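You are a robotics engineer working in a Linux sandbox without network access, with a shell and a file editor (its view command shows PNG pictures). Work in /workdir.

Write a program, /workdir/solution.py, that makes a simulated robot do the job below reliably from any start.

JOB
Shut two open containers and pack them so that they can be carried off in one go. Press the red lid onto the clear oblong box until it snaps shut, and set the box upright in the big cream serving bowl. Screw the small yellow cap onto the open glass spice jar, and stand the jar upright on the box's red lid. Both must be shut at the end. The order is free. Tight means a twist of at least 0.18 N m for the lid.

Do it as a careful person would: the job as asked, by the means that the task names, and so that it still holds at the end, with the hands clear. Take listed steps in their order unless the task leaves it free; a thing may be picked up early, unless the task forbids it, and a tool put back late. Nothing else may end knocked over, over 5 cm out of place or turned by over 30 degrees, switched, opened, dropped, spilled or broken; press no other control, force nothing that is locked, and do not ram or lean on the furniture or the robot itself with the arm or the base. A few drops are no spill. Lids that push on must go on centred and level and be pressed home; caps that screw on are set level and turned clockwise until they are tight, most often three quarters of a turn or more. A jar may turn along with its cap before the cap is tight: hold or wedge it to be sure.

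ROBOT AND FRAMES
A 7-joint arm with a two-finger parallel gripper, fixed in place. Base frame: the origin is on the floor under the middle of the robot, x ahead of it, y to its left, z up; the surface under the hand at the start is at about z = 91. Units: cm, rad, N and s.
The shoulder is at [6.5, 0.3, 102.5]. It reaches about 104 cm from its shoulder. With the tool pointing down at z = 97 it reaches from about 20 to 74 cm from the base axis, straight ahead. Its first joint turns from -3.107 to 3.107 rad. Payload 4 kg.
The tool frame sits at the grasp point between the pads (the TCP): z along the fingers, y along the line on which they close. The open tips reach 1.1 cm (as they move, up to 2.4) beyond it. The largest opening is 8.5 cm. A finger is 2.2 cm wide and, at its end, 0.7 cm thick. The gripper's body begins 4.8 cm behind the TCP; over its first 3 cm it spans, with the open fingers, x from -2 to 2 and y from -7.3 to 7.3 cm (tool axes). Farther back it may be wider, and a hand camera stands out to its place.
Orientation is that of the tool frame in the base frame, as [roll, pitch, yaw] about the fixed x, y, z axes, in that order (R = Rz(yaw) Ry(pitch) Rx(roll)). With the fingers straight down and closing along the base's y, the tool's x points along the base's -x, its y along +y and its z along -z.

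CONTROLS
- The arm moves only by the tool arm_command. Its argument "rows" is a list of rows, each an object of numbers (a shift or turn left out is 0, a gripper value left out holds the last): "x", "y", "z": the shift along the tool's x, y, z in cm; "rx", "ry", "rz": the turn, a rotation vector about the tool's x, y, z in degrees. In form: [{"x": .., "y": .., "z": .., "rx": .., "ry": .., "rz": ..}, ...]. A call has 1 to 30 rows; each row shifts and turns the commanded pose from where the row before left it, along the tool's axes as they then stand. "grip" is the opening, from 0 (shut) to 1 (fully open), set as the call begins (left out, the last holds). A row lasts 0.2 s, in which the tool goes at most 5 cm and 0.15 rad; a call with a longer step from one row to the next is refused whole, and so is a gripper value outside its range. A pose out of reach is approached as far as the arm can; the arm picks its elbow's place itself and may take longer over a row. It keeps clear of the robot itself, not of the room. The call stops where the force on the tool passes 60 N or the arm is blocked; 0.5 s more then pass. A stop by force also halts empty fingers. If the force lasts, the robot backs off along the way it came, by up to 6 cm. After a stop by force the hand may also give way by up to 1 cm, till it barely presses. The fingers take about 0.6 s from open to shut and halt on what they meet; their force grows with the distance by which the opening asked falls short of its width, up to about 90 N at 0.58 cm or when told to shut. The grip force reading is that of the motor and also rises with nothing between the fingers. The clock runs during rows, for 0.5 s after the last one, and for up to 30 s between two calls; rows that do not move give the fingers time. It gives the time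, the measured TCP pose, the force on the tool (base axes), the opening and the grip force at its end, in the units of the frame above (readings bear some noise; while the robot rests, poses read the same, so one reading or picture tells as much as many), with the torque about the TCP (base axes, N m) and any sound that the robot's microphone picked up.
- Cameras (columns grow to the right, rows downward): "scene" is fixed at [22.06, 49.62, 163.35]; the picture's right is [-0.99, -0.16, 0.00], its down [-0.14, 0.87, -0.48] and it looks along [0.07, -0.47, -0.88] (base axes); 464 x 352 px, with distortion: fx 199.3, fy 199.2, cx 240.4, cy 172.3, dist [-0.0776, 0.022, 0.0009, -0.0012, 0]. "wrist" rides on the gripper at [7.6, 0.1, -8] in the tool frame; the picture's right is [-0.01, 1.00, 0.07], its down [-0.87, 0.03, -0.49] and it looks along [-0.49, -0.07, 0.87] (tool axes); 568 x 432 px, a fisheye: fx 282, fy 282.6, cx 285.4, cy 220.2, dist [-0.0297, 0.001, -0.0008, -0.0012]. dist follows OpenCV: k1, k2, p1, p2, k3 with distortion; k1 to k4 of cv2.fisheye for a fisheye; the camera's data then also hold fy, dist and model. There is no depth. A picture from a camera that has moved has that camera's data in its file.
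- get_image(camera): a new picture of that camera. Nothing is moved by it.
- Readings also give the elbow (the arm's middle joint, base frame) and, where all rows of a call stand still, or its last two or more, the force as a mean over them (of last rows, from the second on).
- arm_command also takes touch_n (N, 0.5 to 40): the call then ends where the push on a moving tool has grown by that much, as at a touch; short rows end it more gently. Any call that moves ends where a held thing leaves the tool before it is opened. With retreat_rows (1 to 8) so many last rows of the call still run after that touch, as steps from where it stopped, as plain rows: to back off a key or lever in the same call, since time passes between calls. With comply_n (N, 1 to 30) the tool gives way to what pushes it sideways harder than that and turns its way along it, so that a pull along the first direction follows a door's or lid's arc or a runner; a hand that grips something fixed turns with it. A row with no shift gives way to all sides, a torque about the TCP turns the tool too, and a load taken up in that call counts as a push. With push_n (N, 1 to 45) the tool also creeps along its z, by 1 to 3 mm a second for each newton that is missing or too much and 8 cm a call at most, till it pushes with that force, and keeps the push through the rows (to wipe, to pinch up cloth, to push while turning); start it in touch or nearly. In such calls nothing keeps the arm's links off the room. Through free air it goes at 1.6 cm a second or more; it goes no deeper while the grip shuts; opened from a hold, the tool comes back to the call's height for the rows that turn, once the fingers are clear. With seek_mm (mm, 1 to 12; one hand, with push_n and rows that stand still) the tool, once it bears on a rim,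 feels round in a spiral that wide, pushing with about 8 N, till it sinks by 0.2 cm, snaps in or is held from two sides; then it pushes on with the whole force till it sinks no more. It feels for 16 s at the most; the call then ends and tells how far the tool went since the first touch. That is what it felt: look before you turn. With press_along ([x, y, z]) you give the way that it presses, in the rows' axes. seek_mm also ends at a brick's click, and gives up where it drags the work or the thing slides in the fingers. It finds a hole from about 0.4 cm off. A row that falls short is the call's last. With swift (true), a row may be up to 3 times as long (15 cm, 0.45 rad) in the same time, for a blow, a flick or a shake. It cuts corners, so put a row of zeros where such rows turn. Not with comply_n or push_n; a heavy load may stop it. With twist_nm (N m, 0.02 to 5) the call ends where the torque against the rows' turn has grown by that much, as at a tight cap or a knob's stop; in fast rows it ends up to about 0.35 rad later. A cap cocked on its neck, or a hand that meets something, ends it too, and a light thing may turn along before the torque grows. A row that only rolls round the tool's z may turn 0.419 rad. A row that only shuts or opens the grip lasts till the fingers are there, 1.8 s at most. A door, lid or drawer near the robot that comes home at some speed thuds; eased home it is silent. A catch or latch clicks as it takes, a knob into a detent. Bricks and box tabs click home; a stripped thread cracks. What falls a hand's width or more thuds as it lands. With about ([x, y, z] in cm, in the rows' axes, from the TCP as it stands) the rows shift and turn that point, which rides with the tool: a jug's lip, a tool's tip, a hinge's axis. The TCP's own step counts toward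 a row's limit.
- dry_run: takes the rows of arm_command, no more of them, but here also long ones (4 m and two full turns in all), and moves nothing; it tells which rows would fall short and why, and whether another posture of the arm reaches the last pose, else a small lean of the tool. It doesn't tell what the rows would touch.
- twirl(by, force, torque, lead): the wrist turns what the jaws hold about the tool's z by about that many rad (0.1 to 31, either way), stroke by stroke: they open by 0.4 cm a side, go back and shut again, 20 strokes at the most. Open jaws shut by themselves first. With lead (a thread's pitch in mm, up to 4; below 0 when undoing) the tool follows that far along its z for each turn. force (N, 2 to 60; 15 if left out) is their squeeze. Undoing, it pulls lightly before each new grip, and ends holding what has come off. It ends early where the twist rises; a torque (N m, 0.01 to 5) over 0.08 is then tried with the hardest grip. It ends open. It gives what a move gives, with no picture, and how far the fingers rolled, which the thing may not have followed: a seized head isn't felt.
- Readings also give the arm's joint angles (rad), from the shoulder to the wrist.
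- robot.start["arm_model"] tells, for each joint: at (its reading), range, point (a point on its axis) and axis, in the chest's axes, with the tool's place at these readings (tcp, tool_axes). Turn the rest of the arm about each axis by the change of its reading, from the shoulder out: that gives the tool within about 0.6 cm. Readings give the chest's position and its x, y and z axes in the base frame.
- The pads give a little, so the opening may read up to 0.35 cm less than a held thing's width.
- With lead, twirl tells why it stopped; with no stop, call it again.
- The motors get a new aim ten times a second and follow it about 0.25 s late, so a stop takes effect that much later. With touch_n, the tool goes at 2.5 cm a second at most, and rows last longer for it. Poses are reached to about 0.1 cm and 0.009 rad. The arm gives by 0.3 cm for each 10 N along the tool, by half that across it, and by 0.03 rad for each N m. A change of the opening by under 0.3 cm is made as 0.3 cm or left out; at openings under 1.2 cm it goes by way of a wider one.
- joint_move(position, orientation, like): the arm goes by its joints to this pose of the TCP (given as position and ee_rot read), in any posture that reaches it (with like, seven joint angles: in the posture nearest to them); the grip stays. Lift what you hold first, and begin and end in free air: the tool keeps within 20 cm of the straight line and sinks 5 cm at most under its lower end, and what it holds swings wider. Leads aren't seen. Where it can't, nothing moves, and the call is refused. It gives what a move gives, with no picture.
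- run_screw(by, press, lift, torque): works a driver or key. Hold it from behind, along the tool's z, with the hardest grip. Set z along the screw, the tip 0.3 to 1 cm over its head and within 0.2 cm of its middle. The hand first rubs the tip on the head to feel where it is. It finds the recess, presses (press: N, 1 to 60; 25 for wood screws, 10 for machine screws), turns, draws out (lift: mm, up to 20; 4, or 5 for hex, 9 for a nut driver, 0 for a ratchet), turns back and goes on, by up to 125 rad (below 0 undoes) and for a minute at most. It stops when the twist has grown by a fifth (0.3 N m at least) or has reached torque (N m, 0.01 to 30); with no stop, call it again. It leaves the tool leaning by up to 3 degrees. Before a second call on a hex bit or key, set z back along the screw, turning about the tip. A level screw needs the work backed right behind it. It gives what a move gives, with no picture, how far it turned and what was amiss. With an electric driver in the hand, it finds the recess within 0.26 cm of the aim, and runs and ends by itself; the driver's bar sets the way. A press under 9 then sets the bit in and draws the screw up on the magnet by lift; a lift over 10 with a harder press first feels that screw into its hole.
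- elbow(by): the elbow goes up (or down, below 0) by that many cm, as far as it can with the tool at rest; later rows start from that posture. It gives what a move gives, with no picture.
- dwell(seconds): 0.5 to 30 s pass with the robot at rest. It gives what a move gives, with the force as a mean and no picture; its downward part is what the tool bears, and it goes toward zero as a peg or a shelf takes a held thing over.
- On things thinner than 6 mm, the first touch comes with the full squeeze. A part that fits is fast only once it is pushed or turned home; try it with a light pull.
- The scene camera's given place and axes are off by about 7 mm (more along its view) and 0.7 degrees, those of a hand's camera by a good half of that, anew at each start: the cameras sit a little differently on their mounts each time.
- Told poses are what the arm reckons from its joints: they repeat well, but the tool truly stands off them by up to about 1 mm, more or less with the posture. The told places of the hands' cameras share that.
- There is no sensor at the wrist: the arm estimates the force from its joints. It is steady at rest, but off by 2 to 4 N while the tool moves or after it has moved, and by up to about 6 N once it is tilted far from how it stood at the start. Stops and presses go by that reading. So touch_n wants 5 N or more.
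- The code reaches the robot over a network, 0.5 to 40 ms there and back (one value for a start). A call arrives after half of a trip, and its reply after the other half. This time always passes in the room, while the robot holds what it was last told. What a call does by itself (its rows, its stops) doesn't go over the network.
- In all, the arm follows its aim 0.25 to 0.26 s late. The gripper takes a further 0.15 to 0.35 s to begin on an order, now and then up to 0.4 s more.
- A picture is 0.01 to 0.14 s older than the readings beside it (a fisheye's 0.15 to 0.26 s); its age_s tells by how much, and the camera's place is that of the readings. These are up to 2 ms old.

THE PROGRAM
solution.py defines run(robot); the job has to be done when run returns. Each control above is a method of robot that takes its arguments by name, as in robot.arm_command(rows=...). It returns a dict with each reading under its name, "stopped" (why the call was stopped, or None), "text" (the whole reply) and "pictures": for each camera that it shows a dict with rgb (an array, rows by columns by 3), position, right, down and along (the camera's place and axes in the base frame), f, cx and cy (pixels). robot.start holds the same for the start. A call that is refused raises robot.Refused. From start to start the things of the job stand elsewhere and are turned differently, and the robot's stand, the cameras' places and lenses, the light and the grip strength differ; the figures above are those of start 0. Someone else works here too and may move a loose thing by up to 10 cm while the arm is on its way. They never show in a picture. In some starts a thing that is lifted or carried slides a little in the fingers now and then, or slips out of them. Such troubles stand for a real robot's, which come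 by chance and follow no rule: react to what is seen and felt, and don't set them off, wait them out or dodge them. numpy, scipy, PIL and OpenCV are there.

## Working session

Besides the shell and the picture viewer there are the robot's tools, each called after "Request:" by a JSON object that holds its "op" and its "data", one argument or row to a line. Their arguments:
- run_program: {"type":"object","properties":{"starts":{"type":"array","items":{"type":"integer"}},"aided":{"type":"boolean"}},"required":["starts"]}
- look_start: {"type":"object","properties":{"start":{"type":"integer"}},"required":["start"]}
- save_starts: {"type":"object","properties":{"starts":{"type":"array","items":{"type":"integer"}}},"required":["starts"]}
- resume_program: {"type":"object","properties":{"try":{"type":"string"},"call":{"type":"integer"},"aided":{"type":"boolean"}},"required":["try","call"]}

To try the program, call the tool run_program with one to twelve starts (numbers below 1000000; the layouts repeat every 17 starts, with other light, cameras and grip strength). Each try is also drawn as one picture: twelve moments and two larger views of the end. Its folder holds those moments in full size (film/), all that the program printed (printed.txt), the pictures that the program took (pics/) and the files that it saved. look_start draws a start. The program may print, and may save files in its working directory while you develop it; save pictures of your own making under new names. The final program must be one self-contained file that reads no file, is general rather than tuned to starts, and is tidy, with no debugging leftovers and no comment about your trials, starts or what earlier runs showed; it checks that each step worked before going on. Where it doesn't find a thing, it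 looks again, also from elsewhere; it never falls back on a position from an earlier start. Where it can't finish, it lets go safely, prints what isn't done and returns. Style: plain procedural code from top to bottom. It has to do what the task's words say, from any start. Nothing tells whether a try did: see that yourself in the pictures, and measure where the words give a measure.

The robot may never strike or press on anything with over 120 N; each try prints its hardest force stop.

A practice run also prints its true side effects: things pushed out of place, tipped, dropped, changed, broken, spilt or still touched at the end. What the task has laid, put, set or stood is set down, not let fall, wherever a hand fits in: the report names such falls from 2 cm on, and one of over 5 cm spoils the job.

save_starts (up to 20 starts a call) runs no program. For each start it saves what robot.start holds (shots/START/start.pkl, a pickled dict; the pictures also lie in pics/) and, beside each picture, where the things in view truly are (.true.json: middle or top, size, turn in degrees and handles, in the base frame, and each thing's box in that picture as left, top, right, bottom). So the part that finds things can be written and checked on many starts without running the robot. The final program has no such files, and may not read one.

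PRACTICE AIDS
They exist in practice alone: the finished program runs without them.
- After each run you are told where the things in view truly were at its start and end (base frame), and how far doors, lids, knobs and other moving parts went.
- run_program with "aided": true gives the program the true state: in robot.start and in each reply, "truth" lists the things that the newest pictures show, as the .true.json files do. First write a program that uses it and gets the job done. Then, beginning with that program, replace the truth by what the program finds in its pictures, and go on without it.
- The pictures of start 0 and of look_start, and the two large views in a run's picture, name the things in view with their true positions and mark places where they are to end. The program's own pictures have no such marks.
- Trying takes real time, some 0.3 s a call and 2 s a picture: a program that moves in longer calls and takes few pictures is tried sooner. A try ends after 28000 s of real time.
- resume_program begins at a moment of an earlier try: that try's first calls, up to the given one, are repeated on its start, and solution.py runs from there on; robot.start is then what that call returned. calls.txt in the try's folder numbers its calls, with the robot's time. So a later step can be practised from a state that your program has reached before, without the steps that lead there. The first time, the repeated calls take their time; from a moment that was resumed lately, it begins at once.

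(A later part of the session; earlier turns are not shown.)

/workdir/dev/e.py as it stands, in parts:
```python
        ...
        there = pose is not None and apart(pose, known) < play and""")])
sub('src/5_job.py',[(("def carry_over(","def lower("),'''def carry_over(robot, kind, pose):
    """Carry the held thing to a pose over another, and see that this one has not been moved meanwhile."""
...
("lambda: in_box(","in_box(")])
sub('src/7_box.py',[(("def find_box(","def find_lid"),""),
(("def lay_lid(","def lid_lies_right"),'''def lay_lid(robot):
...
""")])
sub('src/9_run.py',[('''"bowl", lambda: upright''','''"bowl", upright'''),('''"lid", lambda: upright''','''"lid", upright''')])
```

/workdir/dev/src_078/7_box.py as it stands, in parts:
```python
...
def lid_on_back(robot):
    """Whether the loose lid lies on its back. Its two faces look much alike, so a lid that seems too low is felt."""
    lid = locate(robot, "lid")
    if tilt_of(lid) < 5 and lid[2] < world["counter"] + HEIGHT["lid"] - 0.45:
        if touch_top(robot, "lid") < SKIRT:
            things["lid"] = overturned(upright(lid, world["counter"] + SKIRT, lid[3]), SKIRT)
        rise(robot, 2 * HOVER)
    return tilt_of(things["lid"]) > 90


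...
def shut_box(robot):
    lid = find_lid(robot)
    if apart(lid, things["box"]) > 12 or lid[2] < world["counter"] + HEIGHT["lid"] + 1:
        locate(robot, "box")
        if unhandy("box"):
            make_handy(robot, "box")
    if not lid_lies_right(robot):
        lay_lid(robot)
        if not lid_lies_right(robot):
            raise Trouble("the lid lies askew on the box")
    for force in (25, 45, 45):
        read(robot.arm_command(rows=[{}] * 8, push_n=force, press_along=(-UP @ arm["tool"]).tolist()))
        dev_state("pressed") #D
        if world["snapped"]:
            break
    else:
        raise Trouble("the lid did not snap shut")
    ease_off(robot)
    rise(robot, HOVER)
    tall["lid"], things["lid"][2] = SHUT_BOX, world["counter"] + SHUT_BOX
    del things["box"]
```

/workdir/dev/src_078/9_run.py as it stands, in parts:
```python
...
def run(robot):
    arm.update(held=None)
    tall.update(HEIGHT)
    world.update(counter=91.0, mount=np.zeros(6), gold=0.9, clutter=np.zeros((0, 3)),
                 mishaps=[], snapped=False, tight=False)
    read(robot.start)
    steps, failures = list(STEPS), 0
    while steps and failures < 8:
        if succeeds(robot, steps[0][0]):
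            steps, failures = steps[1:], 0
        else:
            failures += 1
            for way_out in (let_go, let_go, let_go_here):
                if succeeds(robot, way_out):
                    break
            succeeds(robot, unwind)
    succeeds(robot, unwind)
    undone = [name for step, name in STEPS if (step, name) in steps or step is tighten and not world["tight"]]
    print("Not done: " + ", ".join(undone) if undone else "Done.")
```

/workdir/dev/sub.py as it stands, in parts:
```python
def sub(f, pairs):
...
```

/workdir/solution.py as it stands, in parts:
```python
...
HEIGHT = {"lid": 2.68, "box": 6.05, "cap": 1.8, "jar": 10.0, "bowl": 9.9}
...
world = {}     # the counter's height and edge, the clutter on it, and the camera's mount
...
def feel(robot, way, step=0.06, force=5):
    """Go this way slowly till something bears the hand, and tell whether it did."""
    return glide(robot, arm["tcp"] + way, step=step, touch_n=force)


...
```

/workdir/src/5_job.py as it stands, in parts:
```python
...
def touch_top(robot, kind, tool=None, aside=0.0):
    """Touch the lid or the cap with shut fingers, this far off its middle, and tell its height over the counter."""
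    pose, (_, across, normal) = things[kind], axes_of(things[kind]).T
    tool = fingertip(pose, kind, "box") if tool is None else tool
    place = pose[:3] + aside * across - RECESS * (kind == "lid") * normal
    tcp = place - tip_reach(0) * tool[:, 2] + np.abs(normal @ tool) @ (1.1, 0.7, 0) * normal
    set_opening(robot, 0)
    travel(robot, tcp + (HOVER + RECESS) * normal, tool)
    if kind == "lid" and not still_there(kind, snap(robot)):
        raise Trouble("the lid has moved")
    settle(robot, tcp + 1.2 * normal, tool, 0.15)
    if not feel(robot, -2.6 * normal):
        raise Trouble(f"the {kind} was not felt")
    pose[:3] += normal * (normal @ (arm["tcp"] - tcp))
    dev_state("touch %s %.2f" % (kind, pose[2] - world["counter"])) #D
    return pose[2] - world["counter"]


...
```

```bash
cd /workdir && cat src/1_head.py src/3_motion.py
```

```text
"""Shut the food box and the spice jar, then stack bowl, box and jar.

Lengths are in cm and angles in degrees.
A thing's pose is [x, y, z of its top, yaw, roll, pitch, extra half length, extra half width].
A hand pose is the pair (TCP, tool axes). A hold is a hand pose in the held thing's own axes,
with the opening to come with and the width to be gripped.
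Once shut, the box goes by its lid and the jar by its cap, which are easier to see.
"""
from collections import namedtuple
from itertools import groupby, product

import cv2
import numpy as np
from scipy.optimize import differential_evolution, least_squares
from scipy.spatial.transform import Rotation
from scipy.stats import theilslopes

UP = np.array([0.0, 0.0, 1.0])
SHOULDER = np.array([6.5, 0.3, 102.5])
UPPER_ARM, FOREARM, HAND = 42.1, 31.4, 31.0
FULL_OPENING = 8.5

# Outlines as half length, half width and corner radius; heights of the tops over the counter.
SHAPE = {"lid": (8.42, 4.86, 2.95), "box": (7.85, 4.22, 2.35), "cap": (1.85, 1.85, 1.85),
         "jar": (1.6, 1.6, 1.6), "bowl": (12.4, 12.4, 12.4)}
HEIGHT = {"lid": 2.68, "box": 6.05, "cap": 1.8, "jar": 10.0, "bowl": 9.9}
ALIKE = {"lid": 180, "box": 180, "cap": 15, "jar": 15}    # turns after which a thing looks the same
SHUT_BOX, SHUT_JAR = 6.76, 10.35
BOX_IN_BOWL = 2.35          # how high over the counter the bowl's wall bears the box
SKIRT, TAB = 1.68, 1.0      # depth of the lid's skirt, and of its two end tabs below that
RIM, RECESS = 1.2, 0.37     # width of the lid's raised rim, and depth of the flat inside it
FLOOR = 0.35                # height of the box's floor
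FLANGE = 0.45               # how far the box's bright flange lies under its top
SPICE = 3.0                 # how far under the jar's lip the spice shows
TIPPED = 15                 # a thing that leans more than this has fallen over
TALLEST = 19                # clutter is mapped up to this height

Hold = namedtuple("Hold", "place axes opening width")

arm = {}       # the newest readings, and what the hand holds
things = {}    # each thing's pose
tall = {}      # each thing's present height from foot to top
world = {}     # the counter's height and edge, the clutter on it, and the camera's mount


class Trouble(Exception):
    """A step did not work."""


# ---------------------------------------------------------------- geometry

def turned(axis, angle):
    return Rotation.from_rotvec(np.asarray(axis, float) * np.radians(angle)).as_matrix()


def heading(angle):
    return np.array([np.cos(np.radians(angle)), np.sin(np.radians(angle)), 0.0])


def bearing(vector):
    return np.degrees(np.arctan2(vector[1], vector[0]))


def wrap(angle, period=360.0):
    return (angle + period / 2) % period - period / 2


def apart(a, b):
    """The level distance between places."""
    return np.linalg.norm(a[..., :2] - b[..., :2], axis=-1)


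def upright(place, top, yaw=0.0):
    return np.r_[place[:2], top, yaw, 0, 0, 0, 0]


def axes_of(pose):
    return Rotation.from_euler("xyz", [pose[4], pose[5], pose[3]], degrees=True).as_matrix()


def pose_from(top, axes):
    roll, pitch, yaw = Rotation.from_matrix(axes).as_euler("xyz", degrees=True)
    return np.r_[top, yaw, roll, pitch, 0, 0]


def overturned(pose, height):
    """The pose of a thing of this height that fills the same space the other way up."""
    axes = axes_of(pose)
    return pose_from(pose[:3] - height * axes[:, 2], axes @ turned((1, 0, 0), 180))


def tilt_of(pose):
    return np.degrees(np.arccos(min(axes_of(pose)[2, 2], 1.0)))


def pointing(yaw, lean=0.0):
    """Tool axes with the camera towards yaw and the fingers down, or leaning that way."""
    return turned(UP, yaw) @ turned((0, 1, 0), -lean) @ np.diag([1.0, -1.0, -1.0])


def hand_on(pose, hold, lift=0.0):
    """Where the hand is when it has this hold on a thing at this pose."""
    axes = axes_of(pose)
    return pose[:3] + axes @ hold.place + lift * UP, axes @ hold.axes


def hold_of(pose):
    """The hold that the hand, as it stands, has on a thing at this pose."""
    axes = axes_of(pose)
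    return arm["hold"]._replace(place=(arm["tcp"] - pose[:3]) @ axes, axes=axes.T @ arm["tool"])


def held_pose(tcp, tool):
    """Where the held thing is when the hand is here."""
    axes = tool @ arm["hold"].axes.T
    return pose_from(tcp - axes @ arm["hold"].place, axes)


def tip_reach(width):
    """How far the finger tips stand beyond the TCP at this opening."""
    return np.sqrt(5.75 ** 2 - (width / 2 - 0.55) ** 2) - 3.38


def ring(kind, count=72):
    """Evenly spaced points and outward normals of a thing's outline, in its own axes."""
    a, b, r = SHAPE[kind]
    angle = np.radians(np.arange(0.25, 361, 0.5))
    normal = np.c_[np.cos(angle), np.sin(angle)]
    dense = np.sign(normal) * [a - r, b - r] + r * normal
    run = np.r_[0, np.cumsum(np.linalg.norm(np.diff(dense, axis=0), axis=1))]
    at = np.linspace(0, run[720], count, endpoint=False)
    x, y, nx, ny = (np.interp(at, run, column) for column in np.c_[dense, normal].T)
    return np.c_[x, y, 0 * x], np.c_[nx, ny, 0 * x]


def shell(kind, pose):
    """Points all over a thing's outer wall."""
    points, normals = ring(kind, 12 if kind in ("cap", "jar") else 48)
    flare = {"bowl": 0.1, "lid": 0.1, "jar": 0.55}.get(kind, 0.3)
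    taper = {"bowl": 7.0, "box": 1.2, "lid": 0.2 * tall[kind]}.get(kind, 0.0)
    rings = [points + (flare - taper * share ** 3) * normals - share * tall[kind] * UP
             for share in np.linspace(0, 1, 6)]
    return pose[:3] + np.vstack(rings) @ axes_of(pose).T


def outside_of(kind, pose, points):
    """How far points lie outside a thing's outline, seen along its axis."""
    a, b, r = SHAPE[kind]
    over = np.abs((points - pose[:3]) @ axes_of(pose))[..., :2] - [a - r, b - r]
    return np.linalg.norm(np.maximum(over, 0), axis=-1) + np.minimum(over.max(-1), 0) - r


def from_edge(points):
    """How far points lie behind the counter's front edge."""
    return points[..., 0] - np.polyval(world["edge"], points[..., 1])


# ---------------------------------------------------------------- reach and room

def posture(tcp, tool):
    """The arm's stretch, the wrist's bend and the hand's roll at this hand pose, with the elbow up."""
    wrist = tcp - HAND * tool[:, 2] - SHOULDER
    stretch = np.linalg.norm(wrist)
    kink = np.arccos(np.clip((stretch ** 2 + FOREARM ** 2 - UPPER_ARM ** 2) / (2 * FOREARM * stretch), -1, 1))
    forearm = turned(heading(bearing(wrist) + 90), np.degrees(kink)) @ wrist / stretch @ tool
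    return stretch, np.degrees(np.arccos(forearm[2])), bearing(forearm)


def strain(tcp, tool):
    """0 where the arm reaches with ease, 1 near its limits, and growing fast beyond them."""
    stretch, bend, roll = posture(tcp, tool)
    excesses = (stretch - 68) / 4, (36 - stretch) / 7, (bend - 105) / 8, (25 - bend) / 10, (abs(roll) - 110) / 40
    return max(*excesses, 0) ** 4


def obstacles(*without):
    points = np.vstack([world["clutter"]] + [shell(k, pose) for k, pose in things.items() if k not in without])
    return points[points[:, 2] > world["counter"] + 0.3]


def hand_boxes(width):
    """The low and high corners of boxes round the fingers, their links, the housing with the camera, and the wrist."""
    half = width / 2
    low = np.array([(-1.1, -half - 1.4, -2), (-2, -max(half + 3.3, 5), -7.5), (-5.7, -4.2, -17), (-4.5, -4.5, -30)])
    return low, np.c_[(1.1, 2, 10.3, 4.5), -low[:, 1], (tip_reach(width), tip_reach(width) - 3.2, -7.5, -17)]


def room(tcp, tool, width, points):
    """How far the gripper and the rest of the hand stay from these points; below 0 where those lie inside."""
    local = ((points[apart(points, tcp) < 30] - tcp) @ tool)[:, None]
    low, high = hand_boxes(width)
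    beyond = np.maximum(low - local, local - high)
    gaps = np.linalg.norm(np.maximum(beyond, 0), axis=2) + np.minimum(beyond.max(2), 0) / 2
    return gaps[:, :2].min(initial=9.0), gaps[:, 2:].min(initial=9.0)


def scraping(tcp, tool, width):
    """What speaks against the fingers and the rest of the hand being this low over the counter."""
    low, high = hand_boxes(width)
    fingers, *rest = tcp[2] + np.minimum(low * tool[2], high * tool[2]).sum(1) - world["counter"]
    return 20 * max(0.4 - fingers, 0) + crowding(2 * min(rest) - 1)


def room_for(kind, pose, points):
    """How far a thing at this pose stays from these points."""
    beyond = np.abs((points - pose[:3]) @ axes_of(pose)[:, 2] + tall[kind] / 2) - tall[kind] / 2
    return np.hypot(np.maximum(outside_of(kind, pose, points) - 0.4, 0), 1.5 * np.maximum(beyond, 0)).min(initial=9.0)


def crowding(gap):
    return max(3.0 - gap, 0) ** 3 / 4


def crowded(tcp, tool, points):
    """What speaks against the hand and its load being here, among these points."""
    cost = sum(map(crowding, room(tcp, tool, arm["width"], points)))
    if arm["held"]:
        load = held_pose(tcp, tool)
        cost += crowding(room_for(arm["held"], load, points)) + 0.1 * max(5 - from_edge(load), 0)
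    return cost


def clear_of(hold):
    """How far the hand has to be drawn back for its fingers to be clear of the thing."""
    return min((tip_reach(0) - hold.place[2] + 1.0) / max(-hold.axes[2, 2], 0.1), 7.5)


def mishaps_near(tcp, tool):
    """How often a step has gone wrong with the hand about here."""
    return sum(apart(tcp, place) < 10 and np.trace(tool.T @ axes) > 2.6 for place, axes in world["mishaps"])


def awkwardness(pose, hold, points, lift):
    """What speaks against coming down from this height to this hold on a thing."""
    tcp, tool = hand_on(pose, hold)
    places = tcp, tcp + lift * UP, tcp - clear_of(hold) * tool[:, 2]
    cost = max(strain(place, tool) + sum(map(crowding, room(place, tool, hold.opening, points))) for place in places)
    return cost + scraping(tcp, tool, hold.opening) + 10 * tool[2, 1] ** 2 + 1.5 * mishaps_near(tcp, tool)


def within_reach(tcp, tool):
    """The hand pose drawn in towards the robot, and leaned out from it, as far as need be."""
    angle = bearing(tcp - SHOULDER)
    while posture(tcp, tool)[0] > 71.5 and apart(tcp, SHOULDER) > 20:
        tcp = tcp - 0.25 * heading(angle)
    return tcp, turned(heading(angle - 90), 0.6 * max(posture(tcp, tool)[1] - 112, 0)) @ tool


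def swing(start, goal, step, bow=0.0):
    """Hand poses that ease from start to goal round the robot, without winding the wrist past its stop."""
    ends = np.array([(bearing(tcp - SHOULDER), apart(tcp, SHOULDER), tcp[2]) for tcp, _ in (start, goal)])
    yaws = [end[0] + wrap(bearing(tool[:, 1]) + 90 - end[0]) for end, (_, tool) in zip(ends, (start, goal))]
    spin = yaws[1] - yaws[0]
    rest = Rotation.from_matrix(start[1].T @ turned(UP, -spin) @ goal[1]).as_rotvec(degrees=True)
    length = 1.15 * np.linalg.norm(goal[0] - start[0]) + 2 * abs(bow)
    count = int(max(length / step, (abs(spin) + np.linalg.norm(rest)) / 6.3)) + 1
    even = np.arange(1, count + 1) / count
    poses = []
    for share in 0.5 * even + 0.25 * (1 - np.cos(np.pi * even)):
        angle, radius, height = ends[0] + share * (ends[1] - ends[0])
        place = SHOULDER + (radius + bow * np.sin(np.pi * share)) * heading(angle)
        poses.append((np.r_[place[:2], height], turned(UP, share * spin) @ start[1] @ turned(rest, share)))
    return poses


def route(goal):
    """A low way to the goal that keeps the hand and its load clear, and the load over the counter."""
    start, held = (arm["tcp"], arm["tool"]), arm["held"]
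    points, step = obstacles(held), 2.0 if held else 3.2
    lowest = min(start[0][2], goal[0][2])
    lifts = np.arange(0 if held == "jar" else 1.5, max(world["counter"] + TALLEST + 12 - lowest, 2), 1.5)
    detours = sorted((0.2 * lift + 0.1 * abs(bow), lift, bow) for lift in lifts for bow in (0, -5, -10, 5))
    best, least = None, np.inf
    for cost, lift, bow in detours:
        if cost >= least:
            break
        first, last = (within_reach(np.r_[tcp[:2], max(tcp[2], lowest + lift)], tool) for tcp, tool in (start, goal))
        poses = swing(start, first, step) + swing(first, last, step, bow) + swing(last, goal, step)
        for tcp, tool in poses:
            stretch, bend, _ = posture(tcp, tool)
            cost += crowded(tcp, tool, points) + 5 * max(stretch - 72, 26 - stretch, 0) + max(bend - 116, 0)
            if cost >= least:
                break
        if cost < least:
            best, least = poses, cost
    return best


# ---------------------------------------------------------------- moving

def read(reply):
    arm.update(tcp=np.array(reply["position"], float), tool=Rotation.from_euler("xyz", reply["ee_rot"]).as_matrix(),
               width=min(reply["width"], FULL_OPENING), push=reply["wrist_force"][2],
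               roll=np.degrees(reply["joint angles"][6]))
    world["snapped"] |= "snap" in str(reply.get("heard"))
    dev_reply(reply) #D
    return reply


def follow(robot, poses, **options):
    """Move through hand poses, one row each. Tells whether a touch that was asked for ended the move."""
    rows, tcp, tool = [], arm["tcp"], arm["tool"]
    for next_tcp, next_tool in poses:
        turn = Rotation.from_matrix(tool.T @ next_tool).as_rotvec(degrees=True)
        rows.append(dict(zip(("x", "y", "z", "rx", "ry", "rz"), np.r_[(next_tcp - tcp) @ tool, turn].tolist())))
        tcp, tool = next_tcp, next_tool
    for first in range(0, len(rows), 30):
        stopped = read(robot.arm_command(rows=rows[first:first + 30], **options))["stopped"]
        if stopped and "touch_n" in options and "asked" in stopped:
            return True
        if stopped:
            raise Trouble(stopped)
    return False


def glide(robot, tcp, tool=None, step=1.0, **options):
    """Move in a straight line."""
    turn = np.zeros(3) if tool is None else Rotation.from_matrix(arm["tool"].T @ tool).as_rotvec(degrees=True)
    count = int(max(np.linalg.norm(tcp - arm["tcp"]) / step, np.linalg.norm(turn) / min(8 * step, 8))) + 1
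    return follow(robot, [(arm["tcp"] + share * (tcp - arm["tcp"]), arm["tool"] @ turned(turn, share))
                          for share in np.arange(1, count + 1) / count], **options)


def settle(robot, tcp, tool, within):
    """Move to a hand pose nearby and correct what the joints' friction leaves of the way."""
    glide(robot, tcp, tool, 0.5)
    for _ in range(20):
        if np.all(np.abs(tcp - arm["tcp"]) <= within):
            break
        if arm["push"] > 12:
            raise Trouble("something is in the hand's way")
        glide(robot, arm["tcp"] + 0.8 * (tcp - arm["tcp"]))


def travel(robot, tcp, tool):
    if posture(tcp, tool)[0] > UPPER_ARM + FOREARM:
        raise Trouble("the aim is out of reach")
    for _ in range(2):
        follow(robot, route((tcp, tool)) + [(tcp, tool)])
        if np.linalg.norm(tcp - arm["tcp"]) < 1 and np.trace(tool.T @ arm["tool"]) > 2.995:
            return
    raise Trouble("the arm fell short of its aim")


def rise(robot, height, step=1.0):
    lifts = np.linspace(0, height, int(abs(height) / step) + 2)[1:]
    follow(robot, [within_reach(arm["tcp"] + lift * UP, arm["tool"]) for lift in lifts])


def feel(robot, way, step=0.06, force=5):
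    """Go this way slowly till something bears the hand, and tell whether it did."""
    return glide(robot, arm["tcp"] + way, step=step, touch_n=force)


def ease_off(robot):
    """Take back a push, so that the hand does not plunge when it lets go."""
    for _ in range(8):
        if arm["push"] < 5:
            break
        read(robot.arm_command(rows=[{"z": -0.035 * arm["push"]}] * 2))


def set_opening(robot, width):
    read(robot.arm_command(rows=[{}], grip=float(np.clip(width / FULL_OPENING, 0, 1))))
```

```bash
cd /workdir && python - <<'E'
import sys; sys.path.insert(0,'dev')
from sub import sub
sub('src/9_run.py',[("while steps and failures < 8:","while steps and failures < 15:")])
sub('src/7_box.py',[('''Its two faces look much alike, so a lid that seems too low is felt."""''','''Its two faces look much alike, so its height is felt."""'''),
 ('''lid[2] < world["counter"] + HEIGHT["lid"] - 0.45:''','''lid[2] < world["counter"] + HEIGHT["lid"] + 1:''')])
sub('src/5_job.py',[("feel(robot, -2.6 * normal)","feel(robot, -3.3 * normal)")])
E
dev/build.sh final; python dev/lint.py; diff solution.py dev/final_078.py; cat src/4_look.py
```

```text
1569 solution.py
undefined set()
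see 1547 print(f"Trouble in {step.__name__}: {trouble}")
see 1569 print("Not done: " + ", ".join(undone) if undone else "Done.")
991c991
<     if not feel(robot, -3.3 * normal):
---
>     if not feel(robot, -2.6 * normal):
1395c1395
<     """Whether the loose lid lies on its back. Its two faces look much alike, so its height is felt."""
---
>     """Whether the loose lid lies on its back. Its two faces look much alike, so a lid that seems too low is felt."""
1397c1397
<     if tilt_of(lid) < 5 and lid[2] < world["counter"] + HEIGHT["lid"] + 1:
---
>     if tilt_of(lid) < 5 and lid[2] < world["counter"] + HEIGHT["lid"] - 0.45:
1558c1558
<     while steps and failures < 15:
---
>     while steps and failures < 8:


# ---------------------------------------------------------------- looking

AREA = ((35, -62), (86, 55))
# The hand's bearing and distance from the shoulder, its lean and its turn for each picture of the counter.
SURVEY = ((36, 44, 17, 0), (12, 44, 17, 0), (-12, 44, 17, 0), (-36, 44, 17, 0), (-36, 58, 17, -65),
          (-8, 58, 17, -65), (-24, 68, 30, 0), (-2, 68, 30, 0), (-4, 58, 17, 65), (26, 58, 17, 65))
SLACK = {"lid": (2, 2, 2, 10, 5, 5, 0.2, 0.2), "box": (1, 1, 0, 5, 0, 0, 0.2, 0.2), "cap": (2, 2, 0, 0, 0, 0, 0.1, 0.1),
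         "jar": (0.5, 0.5, 0, 0, 0, 0, 0, 0), "bowl": (2, 2, 1, 0, 0, 0, 0.4, 0.4)}
LEAST_SCORE = {"lid": 0.15, "box": 0.25, "cap": 0.3, "jar": 0.28, "bowl": 0.55}
LEAST_SHARE = {"lid": 0.66, "box": 0.68, "cap": 0.4, "jar": 0.4, "bowl": 0.6}


def snap(robot):
    load = shell(arm["held"], held_pose(arm["tcp"], arm["tool"])) if arm["held"] else None
    picture = robot.get_image(camera="wrist")["pictures"]["wrist"]
    dev_picture(picture, load) #D
    return make_view(picture, arm["tcp"], arm["tool"], arm["width"], load)


def leaning(angle, lean, turn):
    return pointing(angle, lean) @ turned(UP, -turn)


def unwind(robot):
    """Bring the arm high over the counter into a posture with the elbow up and the wrist in mid range."""
    rise(robot, max(world["counter"] + 30 - arm["tcp"][2], 0), 2.0)
    angle = bearing(arm["tcp"] - SHOULDER)
    place = np.r_[(SHOULDER + 42 * heading(angle))[:2], world["counter"] + 30]
    read(robot.joint_move(position=place.tolist(), like=[float(np.radians(angle)), 0.3, 0, 1.3, 0, 1.5, 0],
                          orientation=Rotation.from_matrix(pointing(angle, 15)).as_euler("xyz").tolist()))


def survey(robot, shift=0):
    """Pictures of the whole counter."""
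    unwind(robot)
    views = []
    for angle, radius, lean, turn in SURVEY:
        place = SHOULDER + radius * heading(angle + shift)
        travel(robot, np.r_[place[:2], world["counter"] + 28], leaning(angle + shift, lean, turn))
        views.append(snap(robot))
    return views


def look_at(robot, kind, turn):
    """A picture from close above a thing."""
    target, points = things[kind][:3] - tall[kind] / 2 * axes_of(things[kind])[:, 2], obstacles()
    angle, lowest = bearing(target - SHOULDER), max(world["counter"] + 22.5, things[kind][2] + 11 + SHAPE[kind][0] / 2)
    eye, sight = np.array([8.0, 0.0, -8.0]), np.array([-0.42 if kind == "jar" else -0.16, 0.0, 1.0])
    options = []
    for height, lean in product(lowest + np.arange(0, 12, 2), range(0, 60, 3)):
        tool = leaning(angle, lean, turn)
        tcp = target - tool @ (eye + sight * (target[2] - height - tool[2] @ eye) / (tool[2] @ sight))
        options.append((0.05 * height + 0.02 * lean + strain(tcp, tool) + crowded(tcp, tool, points), tcp, tool))
    travel(robot, *min(options, key=lambda option: option[0])[1:])
    return snap(robot)


def taken_places(kind):
    """Places where a pale or brown thing can't be, as another thing stands there."""
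    return [(things["bowl"], SHAPE["bowl"][0])] if kind in ("box", "jar") else []


def refine(kind, guesses, views):
    """The thing's exact pose near the best of these rough ones, or None if its outline isn't there."""
    spans = (1.5, 0.9, 0.5, 0.3) if kind == "lid" else (0.7, 0.5, 0.3)
    matches = [fit({kind: pose}, {kind: SLACK[kind]}, views, spans) for pose in guesses]
    found, _, share = max(matches, key=lambda match: match[2][kind])
    dev_pose("refine share %.2f" % share[kind], kind, found[kind]) #D
    return found[kind] if share[kind] > LEAST_SHARE[kind] else None


def seek(kind, views, low, high, ruled_out=()):
    """The best match for a thing between two corners, at any height at which it may have come to rest."""
    heights = {"lid": (2.7, 5, 7, 9.5, 12), "cap": (1.8, 4, 6, 8, 10.4, 13, 16, 19)}.get(kind, [HEIGHT[kind]])
    skip = taken_places(kind) + list(ruled_out)
    return max((search(kind, views, low, high, world["counter"] + height, skip) for height in heights),
               key=lambda match: match[1])


def look_alikes(kind, pose):
    """The poses that a rough match can't tell apart: the jar's many rings, the loose lid's two faces."""
    if kind == "jar":
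        return [pose] + [upright(pose[:3] + heading(angle), pose[2]) for angle in range(0, 360, 45)]
    return [pose, overturned(pose, SKIRT)] if tall[kind] == HEIGHT["lid"] else [pose]


def spot(kind, views):
    """The thing's pose if the pictures show it anywhere near where it is expected, or None."""
    guess = things[kind]
    pose, score = seek(kind, views, np.minimum(guess[:2], AREA[1]) - 14, np.minimum(guess[:2] + 14, AREA[1]))
    print("   spot", kind, round(score, 2)) #D
    if score < LEAST_SCORE[kind]:
        return None
    if kind in ("lid", "cap"):
        (level, level_gain), *tilted = (fit_tumbled(kind, pose, views, most_tilt) for most_tilt in (1, 92, -92))
        pose, gain = max(tilted, key=lambda match: match[1])
        if max(gain, level_gain) <= 0:
            return None
        jar_stands = tall[kind] == SHUT_JAR and tilt_of(guess) < 5 and np.linalg.norm(level[:3] - guess[:3]) < 1.2
        if jar_stands or tilt_of(pose) < 5 or gain < (1.08 if kind == "cap" else 1.01) * level_gain:
            pose = upright(level, guess[2] if abs(level[2] - guess[2]) < 1 else level[2], level[3])
        elif tilt_of(pose) > (TIPPED if kind == "cap" else 60):
            return pose
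    return refine(kind, look_alikes(kind, pose), views)


def locate(robot, kind):
    """Look closely at a thing from two sides. Where it isn't found, survey the counter anew."""
    ruled_out, overview = [], []
    for attempt in range(5):
        turn = (70 if arm["roll"] > 0 else -70) * (1 - 0.08 * attempt)
        guess, pose = things[kind], spot(kind, [look_at(robot, kind, turn), look_at(robot, kind, -turn)])
        if pose is None:
            print("TROUBLE lost sight of", kind, DEV["truth"].get(kind)) #D
            if attempt > 1: raise SystemExit #D
            overview = survey(robot, 6 * (-1) ** attempt)
            things[kind] = seek(kind, overview, *AREA, ruled_out)[0]
            ruled_out.append((things[kind], 5))
        else:
            things[kind] = pose if tilt_of(pose) > 2.5 else upright(pose, pose[2], pose[3])
            if tilt_of(pose) > 5: print("CHECK tilted", kind, pose[:3], round(tilt_of(pose)), DEV["truth"].get(kind)) #D
        if overview:
            map_counter(overview)
        if pose is not None and apart(pose, guess) < 4:
            return things[kind]
    raise Trouble(f"the {kind} is nowhere to be seen")


def still_there(kind, view):
    """Whether the thing is where it was last seen, as far as this picture can tell."""
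    known = things[kind]
    line_of_sight = np.linspace(view["eye"], known[:3], 20)[:-3, None]
    if np.linalg.norm(line_of_sight - obstacles(kind, arm["held"]), axis=2).min() < 1.5:
        print("CHECK hidden", kind) #D
        return True
    if kind == "jar":
        there = search(kind, [view], known[:2] - 0.6, known[:2] + 0.7, known[2])[1] > LEAST_SCORE[kind]
    else:
        pose = refine(kind, [known], [view])
        play = 1.2 if kind == "bowl" else 0.6
        there = pose is not None and apart(pose, known) < play and abs(wrap(pose[3] - known[3])) < 2.5
    if there != dev_unmoved(kind) and DEV["truth"] or not there: print("CHECK", there, kind, "truly unmoved" if dev_unmoved(kind) else "truly moved") #D
    return there


def look_round(robot, *kinds):
    """Make sure that these things have not been moved into the way."""
    for kind in kinds:
        if not still_there(kind, look_at(robot, kind, 0)):
            locate(robot, kind)


def gold_of_cap(views):
    """How strong the cap's yellow is in this light."""
    top = things["cap"][None, None, :3]
    shades = [sample(view["gold"] * view["open"], project(view, top)).item() for view in views]
    return np.clip(np.median([shade for shade in shades if shade > 0.3] or [world["gold"]]), 0.45, 1.3)


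def take_stock(robot):
    """Find the things, the counter and the clutter, and how the camera sits on the hand."""
    for shift in (0, 6, -6):
        views = survey(robot, shift)
        rough = {kind: search(kind, views, *AREA, world["counter"] + HEIGHT[kind])[0]
                 for kind in ("lid", "cap", "bowl")}
        slack = {kind: (2, 2, 2, SLACK[kind][3], 0, 0, *SLACK[kind][6:]) for kind in rough}
        found, mount, share = fit(rough, slack, views, (1.5, 0.9, 0.5, 0.3), (0.4, 0.4, 0.4, 0.5, 0.5, 0.5))
        if share["lid"] > 0.7:
            things.update(found)
            world.update(mount=mount, counter=found["lid"][2] - HEIGHT["lid"])
            world["gold"] = gold_of_cap(views)
            for kind in ("box", "jar"):
                things[kind] = search(kind, views, *AREA, world["counter"] + HEIGHT[kind], taken_places(kind))[0]
            map_counter(views)
            set_counter(world["counter"])
            for kind in things: dev_pose("survey", kind, things[kind]) #D
            for kind in ("jar", "box"):
                locate(robot, kind)
            return
    raise Trouble("the lid is nowhere to be seen")


def set_counter(height):
    """Take over a better measure of the counter's height."""
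    change = height - world["counter"]
    world["counter"] = height
    world["mount"][2] -= change
    world["clutter"][:, 2] += change
    for kind, pose in things.items():
        pose[2] = height + tall[kind]
```

```bash
cd /workdir && cat src/6_jar.py
```

```text
# ---------------------------------------------------------------- the jar

PROP = 39    # the jar's lean when it lies crosswise in the open box
# The arm's own friction counts as up to 0.2 N m, so that much more is asked for than the 0.18 N m that are tight.
TWISTS = (0.5, 0.38)
# The cap has a millimetre of play on the neck. Where it lands on the lip, it is lifted and set this far aside.
CAP_SHIFTS = [radius * heading(angle)
              for radius, every in ((0, 360), (0.13, 60), (0.26, 36)) for angle in range(0, 360, every)]


def on_side(standing):
    """Poses in which the cap, or the capped jar, lies at this place."""
    middle = np.r_[standing[:2], world["counter"] + 2.05]
    turns = [turned(UP, bearing(middle - SHOULDER) + side) @ turned((0, 1, 0), 89) for side in (90, -90)]
    return [pose_from(middle + tall["cap"] / 2 * axes[:, 2], axes) for axes in turns]


def find_cap(robot):
    """Find the cap, or the capped jar, set it upright if it has fallen over, and feel how high its top is."""
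    for attempt in range(4):
        if tilt_of(locate(robot, "cap")) < TIPPED:
            height = touch_top(robot, "cap")
            rise(robot, HOVER)
            if height > HEIGHT["cap"] - 0.35:
                return height
            things["cap"][2] = world["counter"] + HEIGHT["cap"]
            bring(robot, "cap", [(0, pose) for pose in on_side(handy_place("cap", things["cap"]))])
            things["cap"] = overturned(things["cap"], HEIGHT["cap"])
        standing = handy_place("cap", things["cap"])
        bring(robot, "cap", [(0, standing)] + [(3 + 5 * attempt, pose) for pose in on_side(standing)])
    raise Trouble("the cap does not stay upright")


def choose_crosswise(kind, hold):
    """What speaks against the best two grips on a round thing, its pose turned for the first, and their angle."""
    points = obstacles(kind)
    turns = [upright(things[kind], things[kind][2], yaw) for yaw in range(0, 450, 15)]
    costs = [awkwardness(pose, hold, points, HOVER) + 0.001 * abs(posture(*hand_on(pose, hold))[2]) for pose in turns]
    cost, first, steps = min((max(costs[first:first + steps + 1]) + 0.1 * (6 - steps) ** 2, first, steps)
                             for first, steps in product(range(24), (6, 4, 3, 0)))
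    print("centre cost", kind, round(cost, 2), 15 * steps) #D
    return cost, turns[first], 15 * steps


def centre(robot, kind, hold):
    """Grip a round thing twice, crosswise if there is room, which tells exactly where its middle is."""
    _, pose, angle = choose_crosswise(kind, hold)
    things[kind] = pose
    reach_round(robot, kind, hold)
    for turn in sorted({0, angle}):
        arm["held"], hold = None, hold._replace(axes=pointing(turn))
        set_opening(robot, hold.opening)
        settle(robot, *hand_on(pose, hold), 0.08)
        close_on(robot, kind, hold)
        jaws = arm["tool"][:, 1]
        pose[:3] += jaws * (jaws @ (arm["tcp"] - pose[:3]))
    dev_pose("centred", kind, pose) #D
    arm["hold"] = hold_of(pose)


def lay_cap(robot):
    """Set the cap level onto the jar's neck."""
    if find_cap(robot) > HEIGHT["jar"]:
        make_handy(robot, "cap")
    locate(robot, "jar")
    look_round(robot, "bowl", "lid", "box")
    if unhandy("jar") or choose_crosswise("jar", by_body())[0] > 2:
        make_handy(robot, "jar")
    centre(robot, "jar", by_body())
    release(robot)
    centre(robot, "cap", BY_CAP)
    on_lip = upright(things["jar"], world["counter"] + HEIGHT["jar"] + HEIGHT["cap"])
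    on_lip = handiest(on_lip, 15, arm["hold"], obstacles("jar", "cap"))[1]
    carry(robot, on_lip, HOVER)
    see_hold(snap(robot))
    tcp, tool = hand_on(on_lip, arm["hold"], 0.4)
    for shift in CAP_SHIFTS:
        settle(robot, tcp + shift, tool, (0.04, 0.04, 0.15))
        if not feel(robot, -2.4 * UP):
            raise Trouble("the jar is not under the cap")
        dev_state("CHECK cap touch" if shift.any() else "cap touch") #D
        check_hold()
        if arm["tcp"][2] < tcp[2] - 1:
            break
        rise(robot, tcp[2] - arm["tcp"][2], 0.2)
    else:
        raise Trouble("the cap does not go onto the neck")
    release(robot)
    tall["cap"] = SHUT_JAR
    del things["jar"]


def free_sweep():
    """The yaws, from first to last, through which the hand can turn the cap clockwise where it is."""
    tcp, points = hand_on(things["cap"], BY_CAP)[0], obstacles("cap")
    yaws = bearing(tcp - SHOULDER) + np.arange(110, -111, -10)
    free = [min(room(tcp, pointing(yaw), BY_CAP.opening, points)) > 2 for yaw in yaws]
    runs = [[yaw for yaw, _ in run] for clear, run in groupby(zip(yaws, free), lambda pair: pair[1]) if clear]
    return max(runs, key=len, default=[])


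def screw_down(robot):
    """Run the cap down its thread, pressing the jar on the counter so that it stands still."""
    loose = find_cap(robot)
    if apart(things["cap"], SHOULDER) > 62 or len(free_sweep()) < 7:
        make_handy(robot, "cap")
    yaws = free_sweep()
    if len(yaws) < 4:
        raise Trouble("there is no room to turn the cap")
    things["cap"][3] = yaws[0]
    reach_round(robot, "cap", BY_CAP)
    for stroke in range(int(np.ceil(400 / (yaws[0] - yaws[-1])))):
        tcp, arm["held"] = arm["tcp"], None
        set_opening(robot, BY_CAP.opening)
        follow(robot, swing((tcp, arm["tool"]), (tcp, pointing(yaws[0])), 2))
        settle(robot, tcp, pointing(yaws[0]), 0.07)
        close_on(robot, "cap", BY_CAP)
        set_opening(robot, 0)
        read(robot.arm_command(rows=[{"rz": 10.0}] * (len(yaws) - 1), push_n=30 if stroke else 18, twist_nm=0.5))
        dev_state("stroke") #D
        ease_off(robot)
    release(robot)
    if touch_top(robot, "cap") > max(SHUT_JAR + 0.12, loose - 0.15):
        raise Trouble("the cap has not run down its thread")
    rise(robot, HOVER)


def in_box(box, side, lean, turn=0.0, lift=0.8):
    """The capped jar's pose over the box's floor, leaning towards one of its long sides."""
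    yaw = box[3] + side
    axes = turned(UP, yaw) @ turned((0, 1, 0), lean) @ turned(UP, turn)
    foot = np.r_[box[:2], world["counter"] + FLOOR + lift + 2.12 * np.sin(np.radians(lean))]
    return pose_from(foot - 0.05 * lean * heading(yaw) + SHUT_JAR * axes[:, 2], axes)


def wedgings(box):
    """The holds and sides for wedging the jar in the box at this pose, each with what speaks against it."""
    options, points = [], obstacles("cap", "box")
    for lean, camera, side in product((30, 20), (1, -1), (90, -90)):
        hold = by_cap(lean, 0.95, camera)
        poses = in_box(box, side, 0, 0, HEIGHT["box"] - 1), in_box(box, side, PROP, 15), in_box(box, side, PROP, -15)
        cost = sum(awkwardness(pose, hold._replace(opening=hold.width), points, HOVER) for pose in poses)
        options.append((cost + 0.02 * (30 - lean), hold, side))
    return options


def choose_wedging(robot):
    """The best hold and side for wedging the jar. The box is moved first if the hand has no room or reach there."""
    def drawback(box):
        return 3 * min(cost for cost, _, _ in wedgings(box))

    if drawback(things["box"]) > 6 or unhandy("box"):
        bring(robot, "box", [(0, handy_place("box", things["box"], drawback))])
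        locate(robot, "box")
    options = [(cost, *handiest(things["cap"], 15, hold, obstacles("cap")), hold, side)
               for cost, hold, side in wedgings(things["box"])]
    print("   choose wedging", [round(float(o[0] + o[1]), 1) for o in options]) #D
    things["cap"], hold, side = min(options, key=lambda option: option[0] + option[1])[2:]
    return hold, side


def twist_wedged(robot, side, twist):
    """Press the jar into the box and turn the cap. Tells whether the twist grew by as much as asked."""
    hold = arm["hold"]
    glide(robot, *hand_on(in_box(things["box"], side, PROP, 15), hold), 0.5)
    read(robot.arm_command(rows=[{}] * 10, push_n=42, press_along=(-UP @ arm["tool"]).tolist()))
    dev_state("wedged") #D
    clockwise = dict(zip(("rx", "ry", "rz"), (-UP @ hold.axes).tolist()))
    middle = (-UP - hold.place) @ hold.axes
    reply = read(robot.arm_command(rows=[clockwise] * 30, about=middle.tolist(), twist_nm=twist))
    print("CHECK twist" if twist < 0.5 else "twist", twist, (reply["stopped"] or "no stop")[:34], reply.get("heard") or ""); dev_state("twisted") #D
    check_hold()
    ease_off(robot)
    rise(robot, 0.8)
    return "torque grew" in str(reply["stopped"]) and arm["width"] < hold.width + 0.15


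def find_shut_jar(robot):
    find_cap(robot)
    if outside_of("box", things["box"], things["cap"][:3]) < 3:
        make_handy(robot, "cap")


def twist_in_box(robot):
    """Wedge the jar in the open box, with its foot against one side and its body on the other's rim, and twist."""
    find_shut_jar(robot)
    locate(robot, "box")
    hold, side = choose_wedging(robot)
    reach_round(robot, "cap", hold)
    close_on(robot, "cap", hold)
    carry_over(robot, "box", in_box(things["box"], side, 0, 0, HEIGHT["box"] + 1))
    leans = [hand_on(in_box(things["box"], side, lean), hold) for lean in np.linspace(0, PROP, 14)]
    if glide(robot, *leans[0], 0.5, touch_n=12):
        raise Trouble("the jar does not go into the box")
    set_opening(robot, 0)
    follow(robot, leans)
    world["tight"] = any(twist_wedged(robot, side, twist) for twist in TWISTS)
    glide(robot, *leans[-1], 0.5)
    follow(robot, leans[::-1])
    rise(robot, HEIGHT["box"])
    put_back(robot)


def tighten(robot):
    """Glass turns too easily on the counter, so the last twist is given in the box."""
    for _ in range(2):
        if not world["tight"]:
            twist_in_box(robot)
    find_shut_jar(robot)
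```

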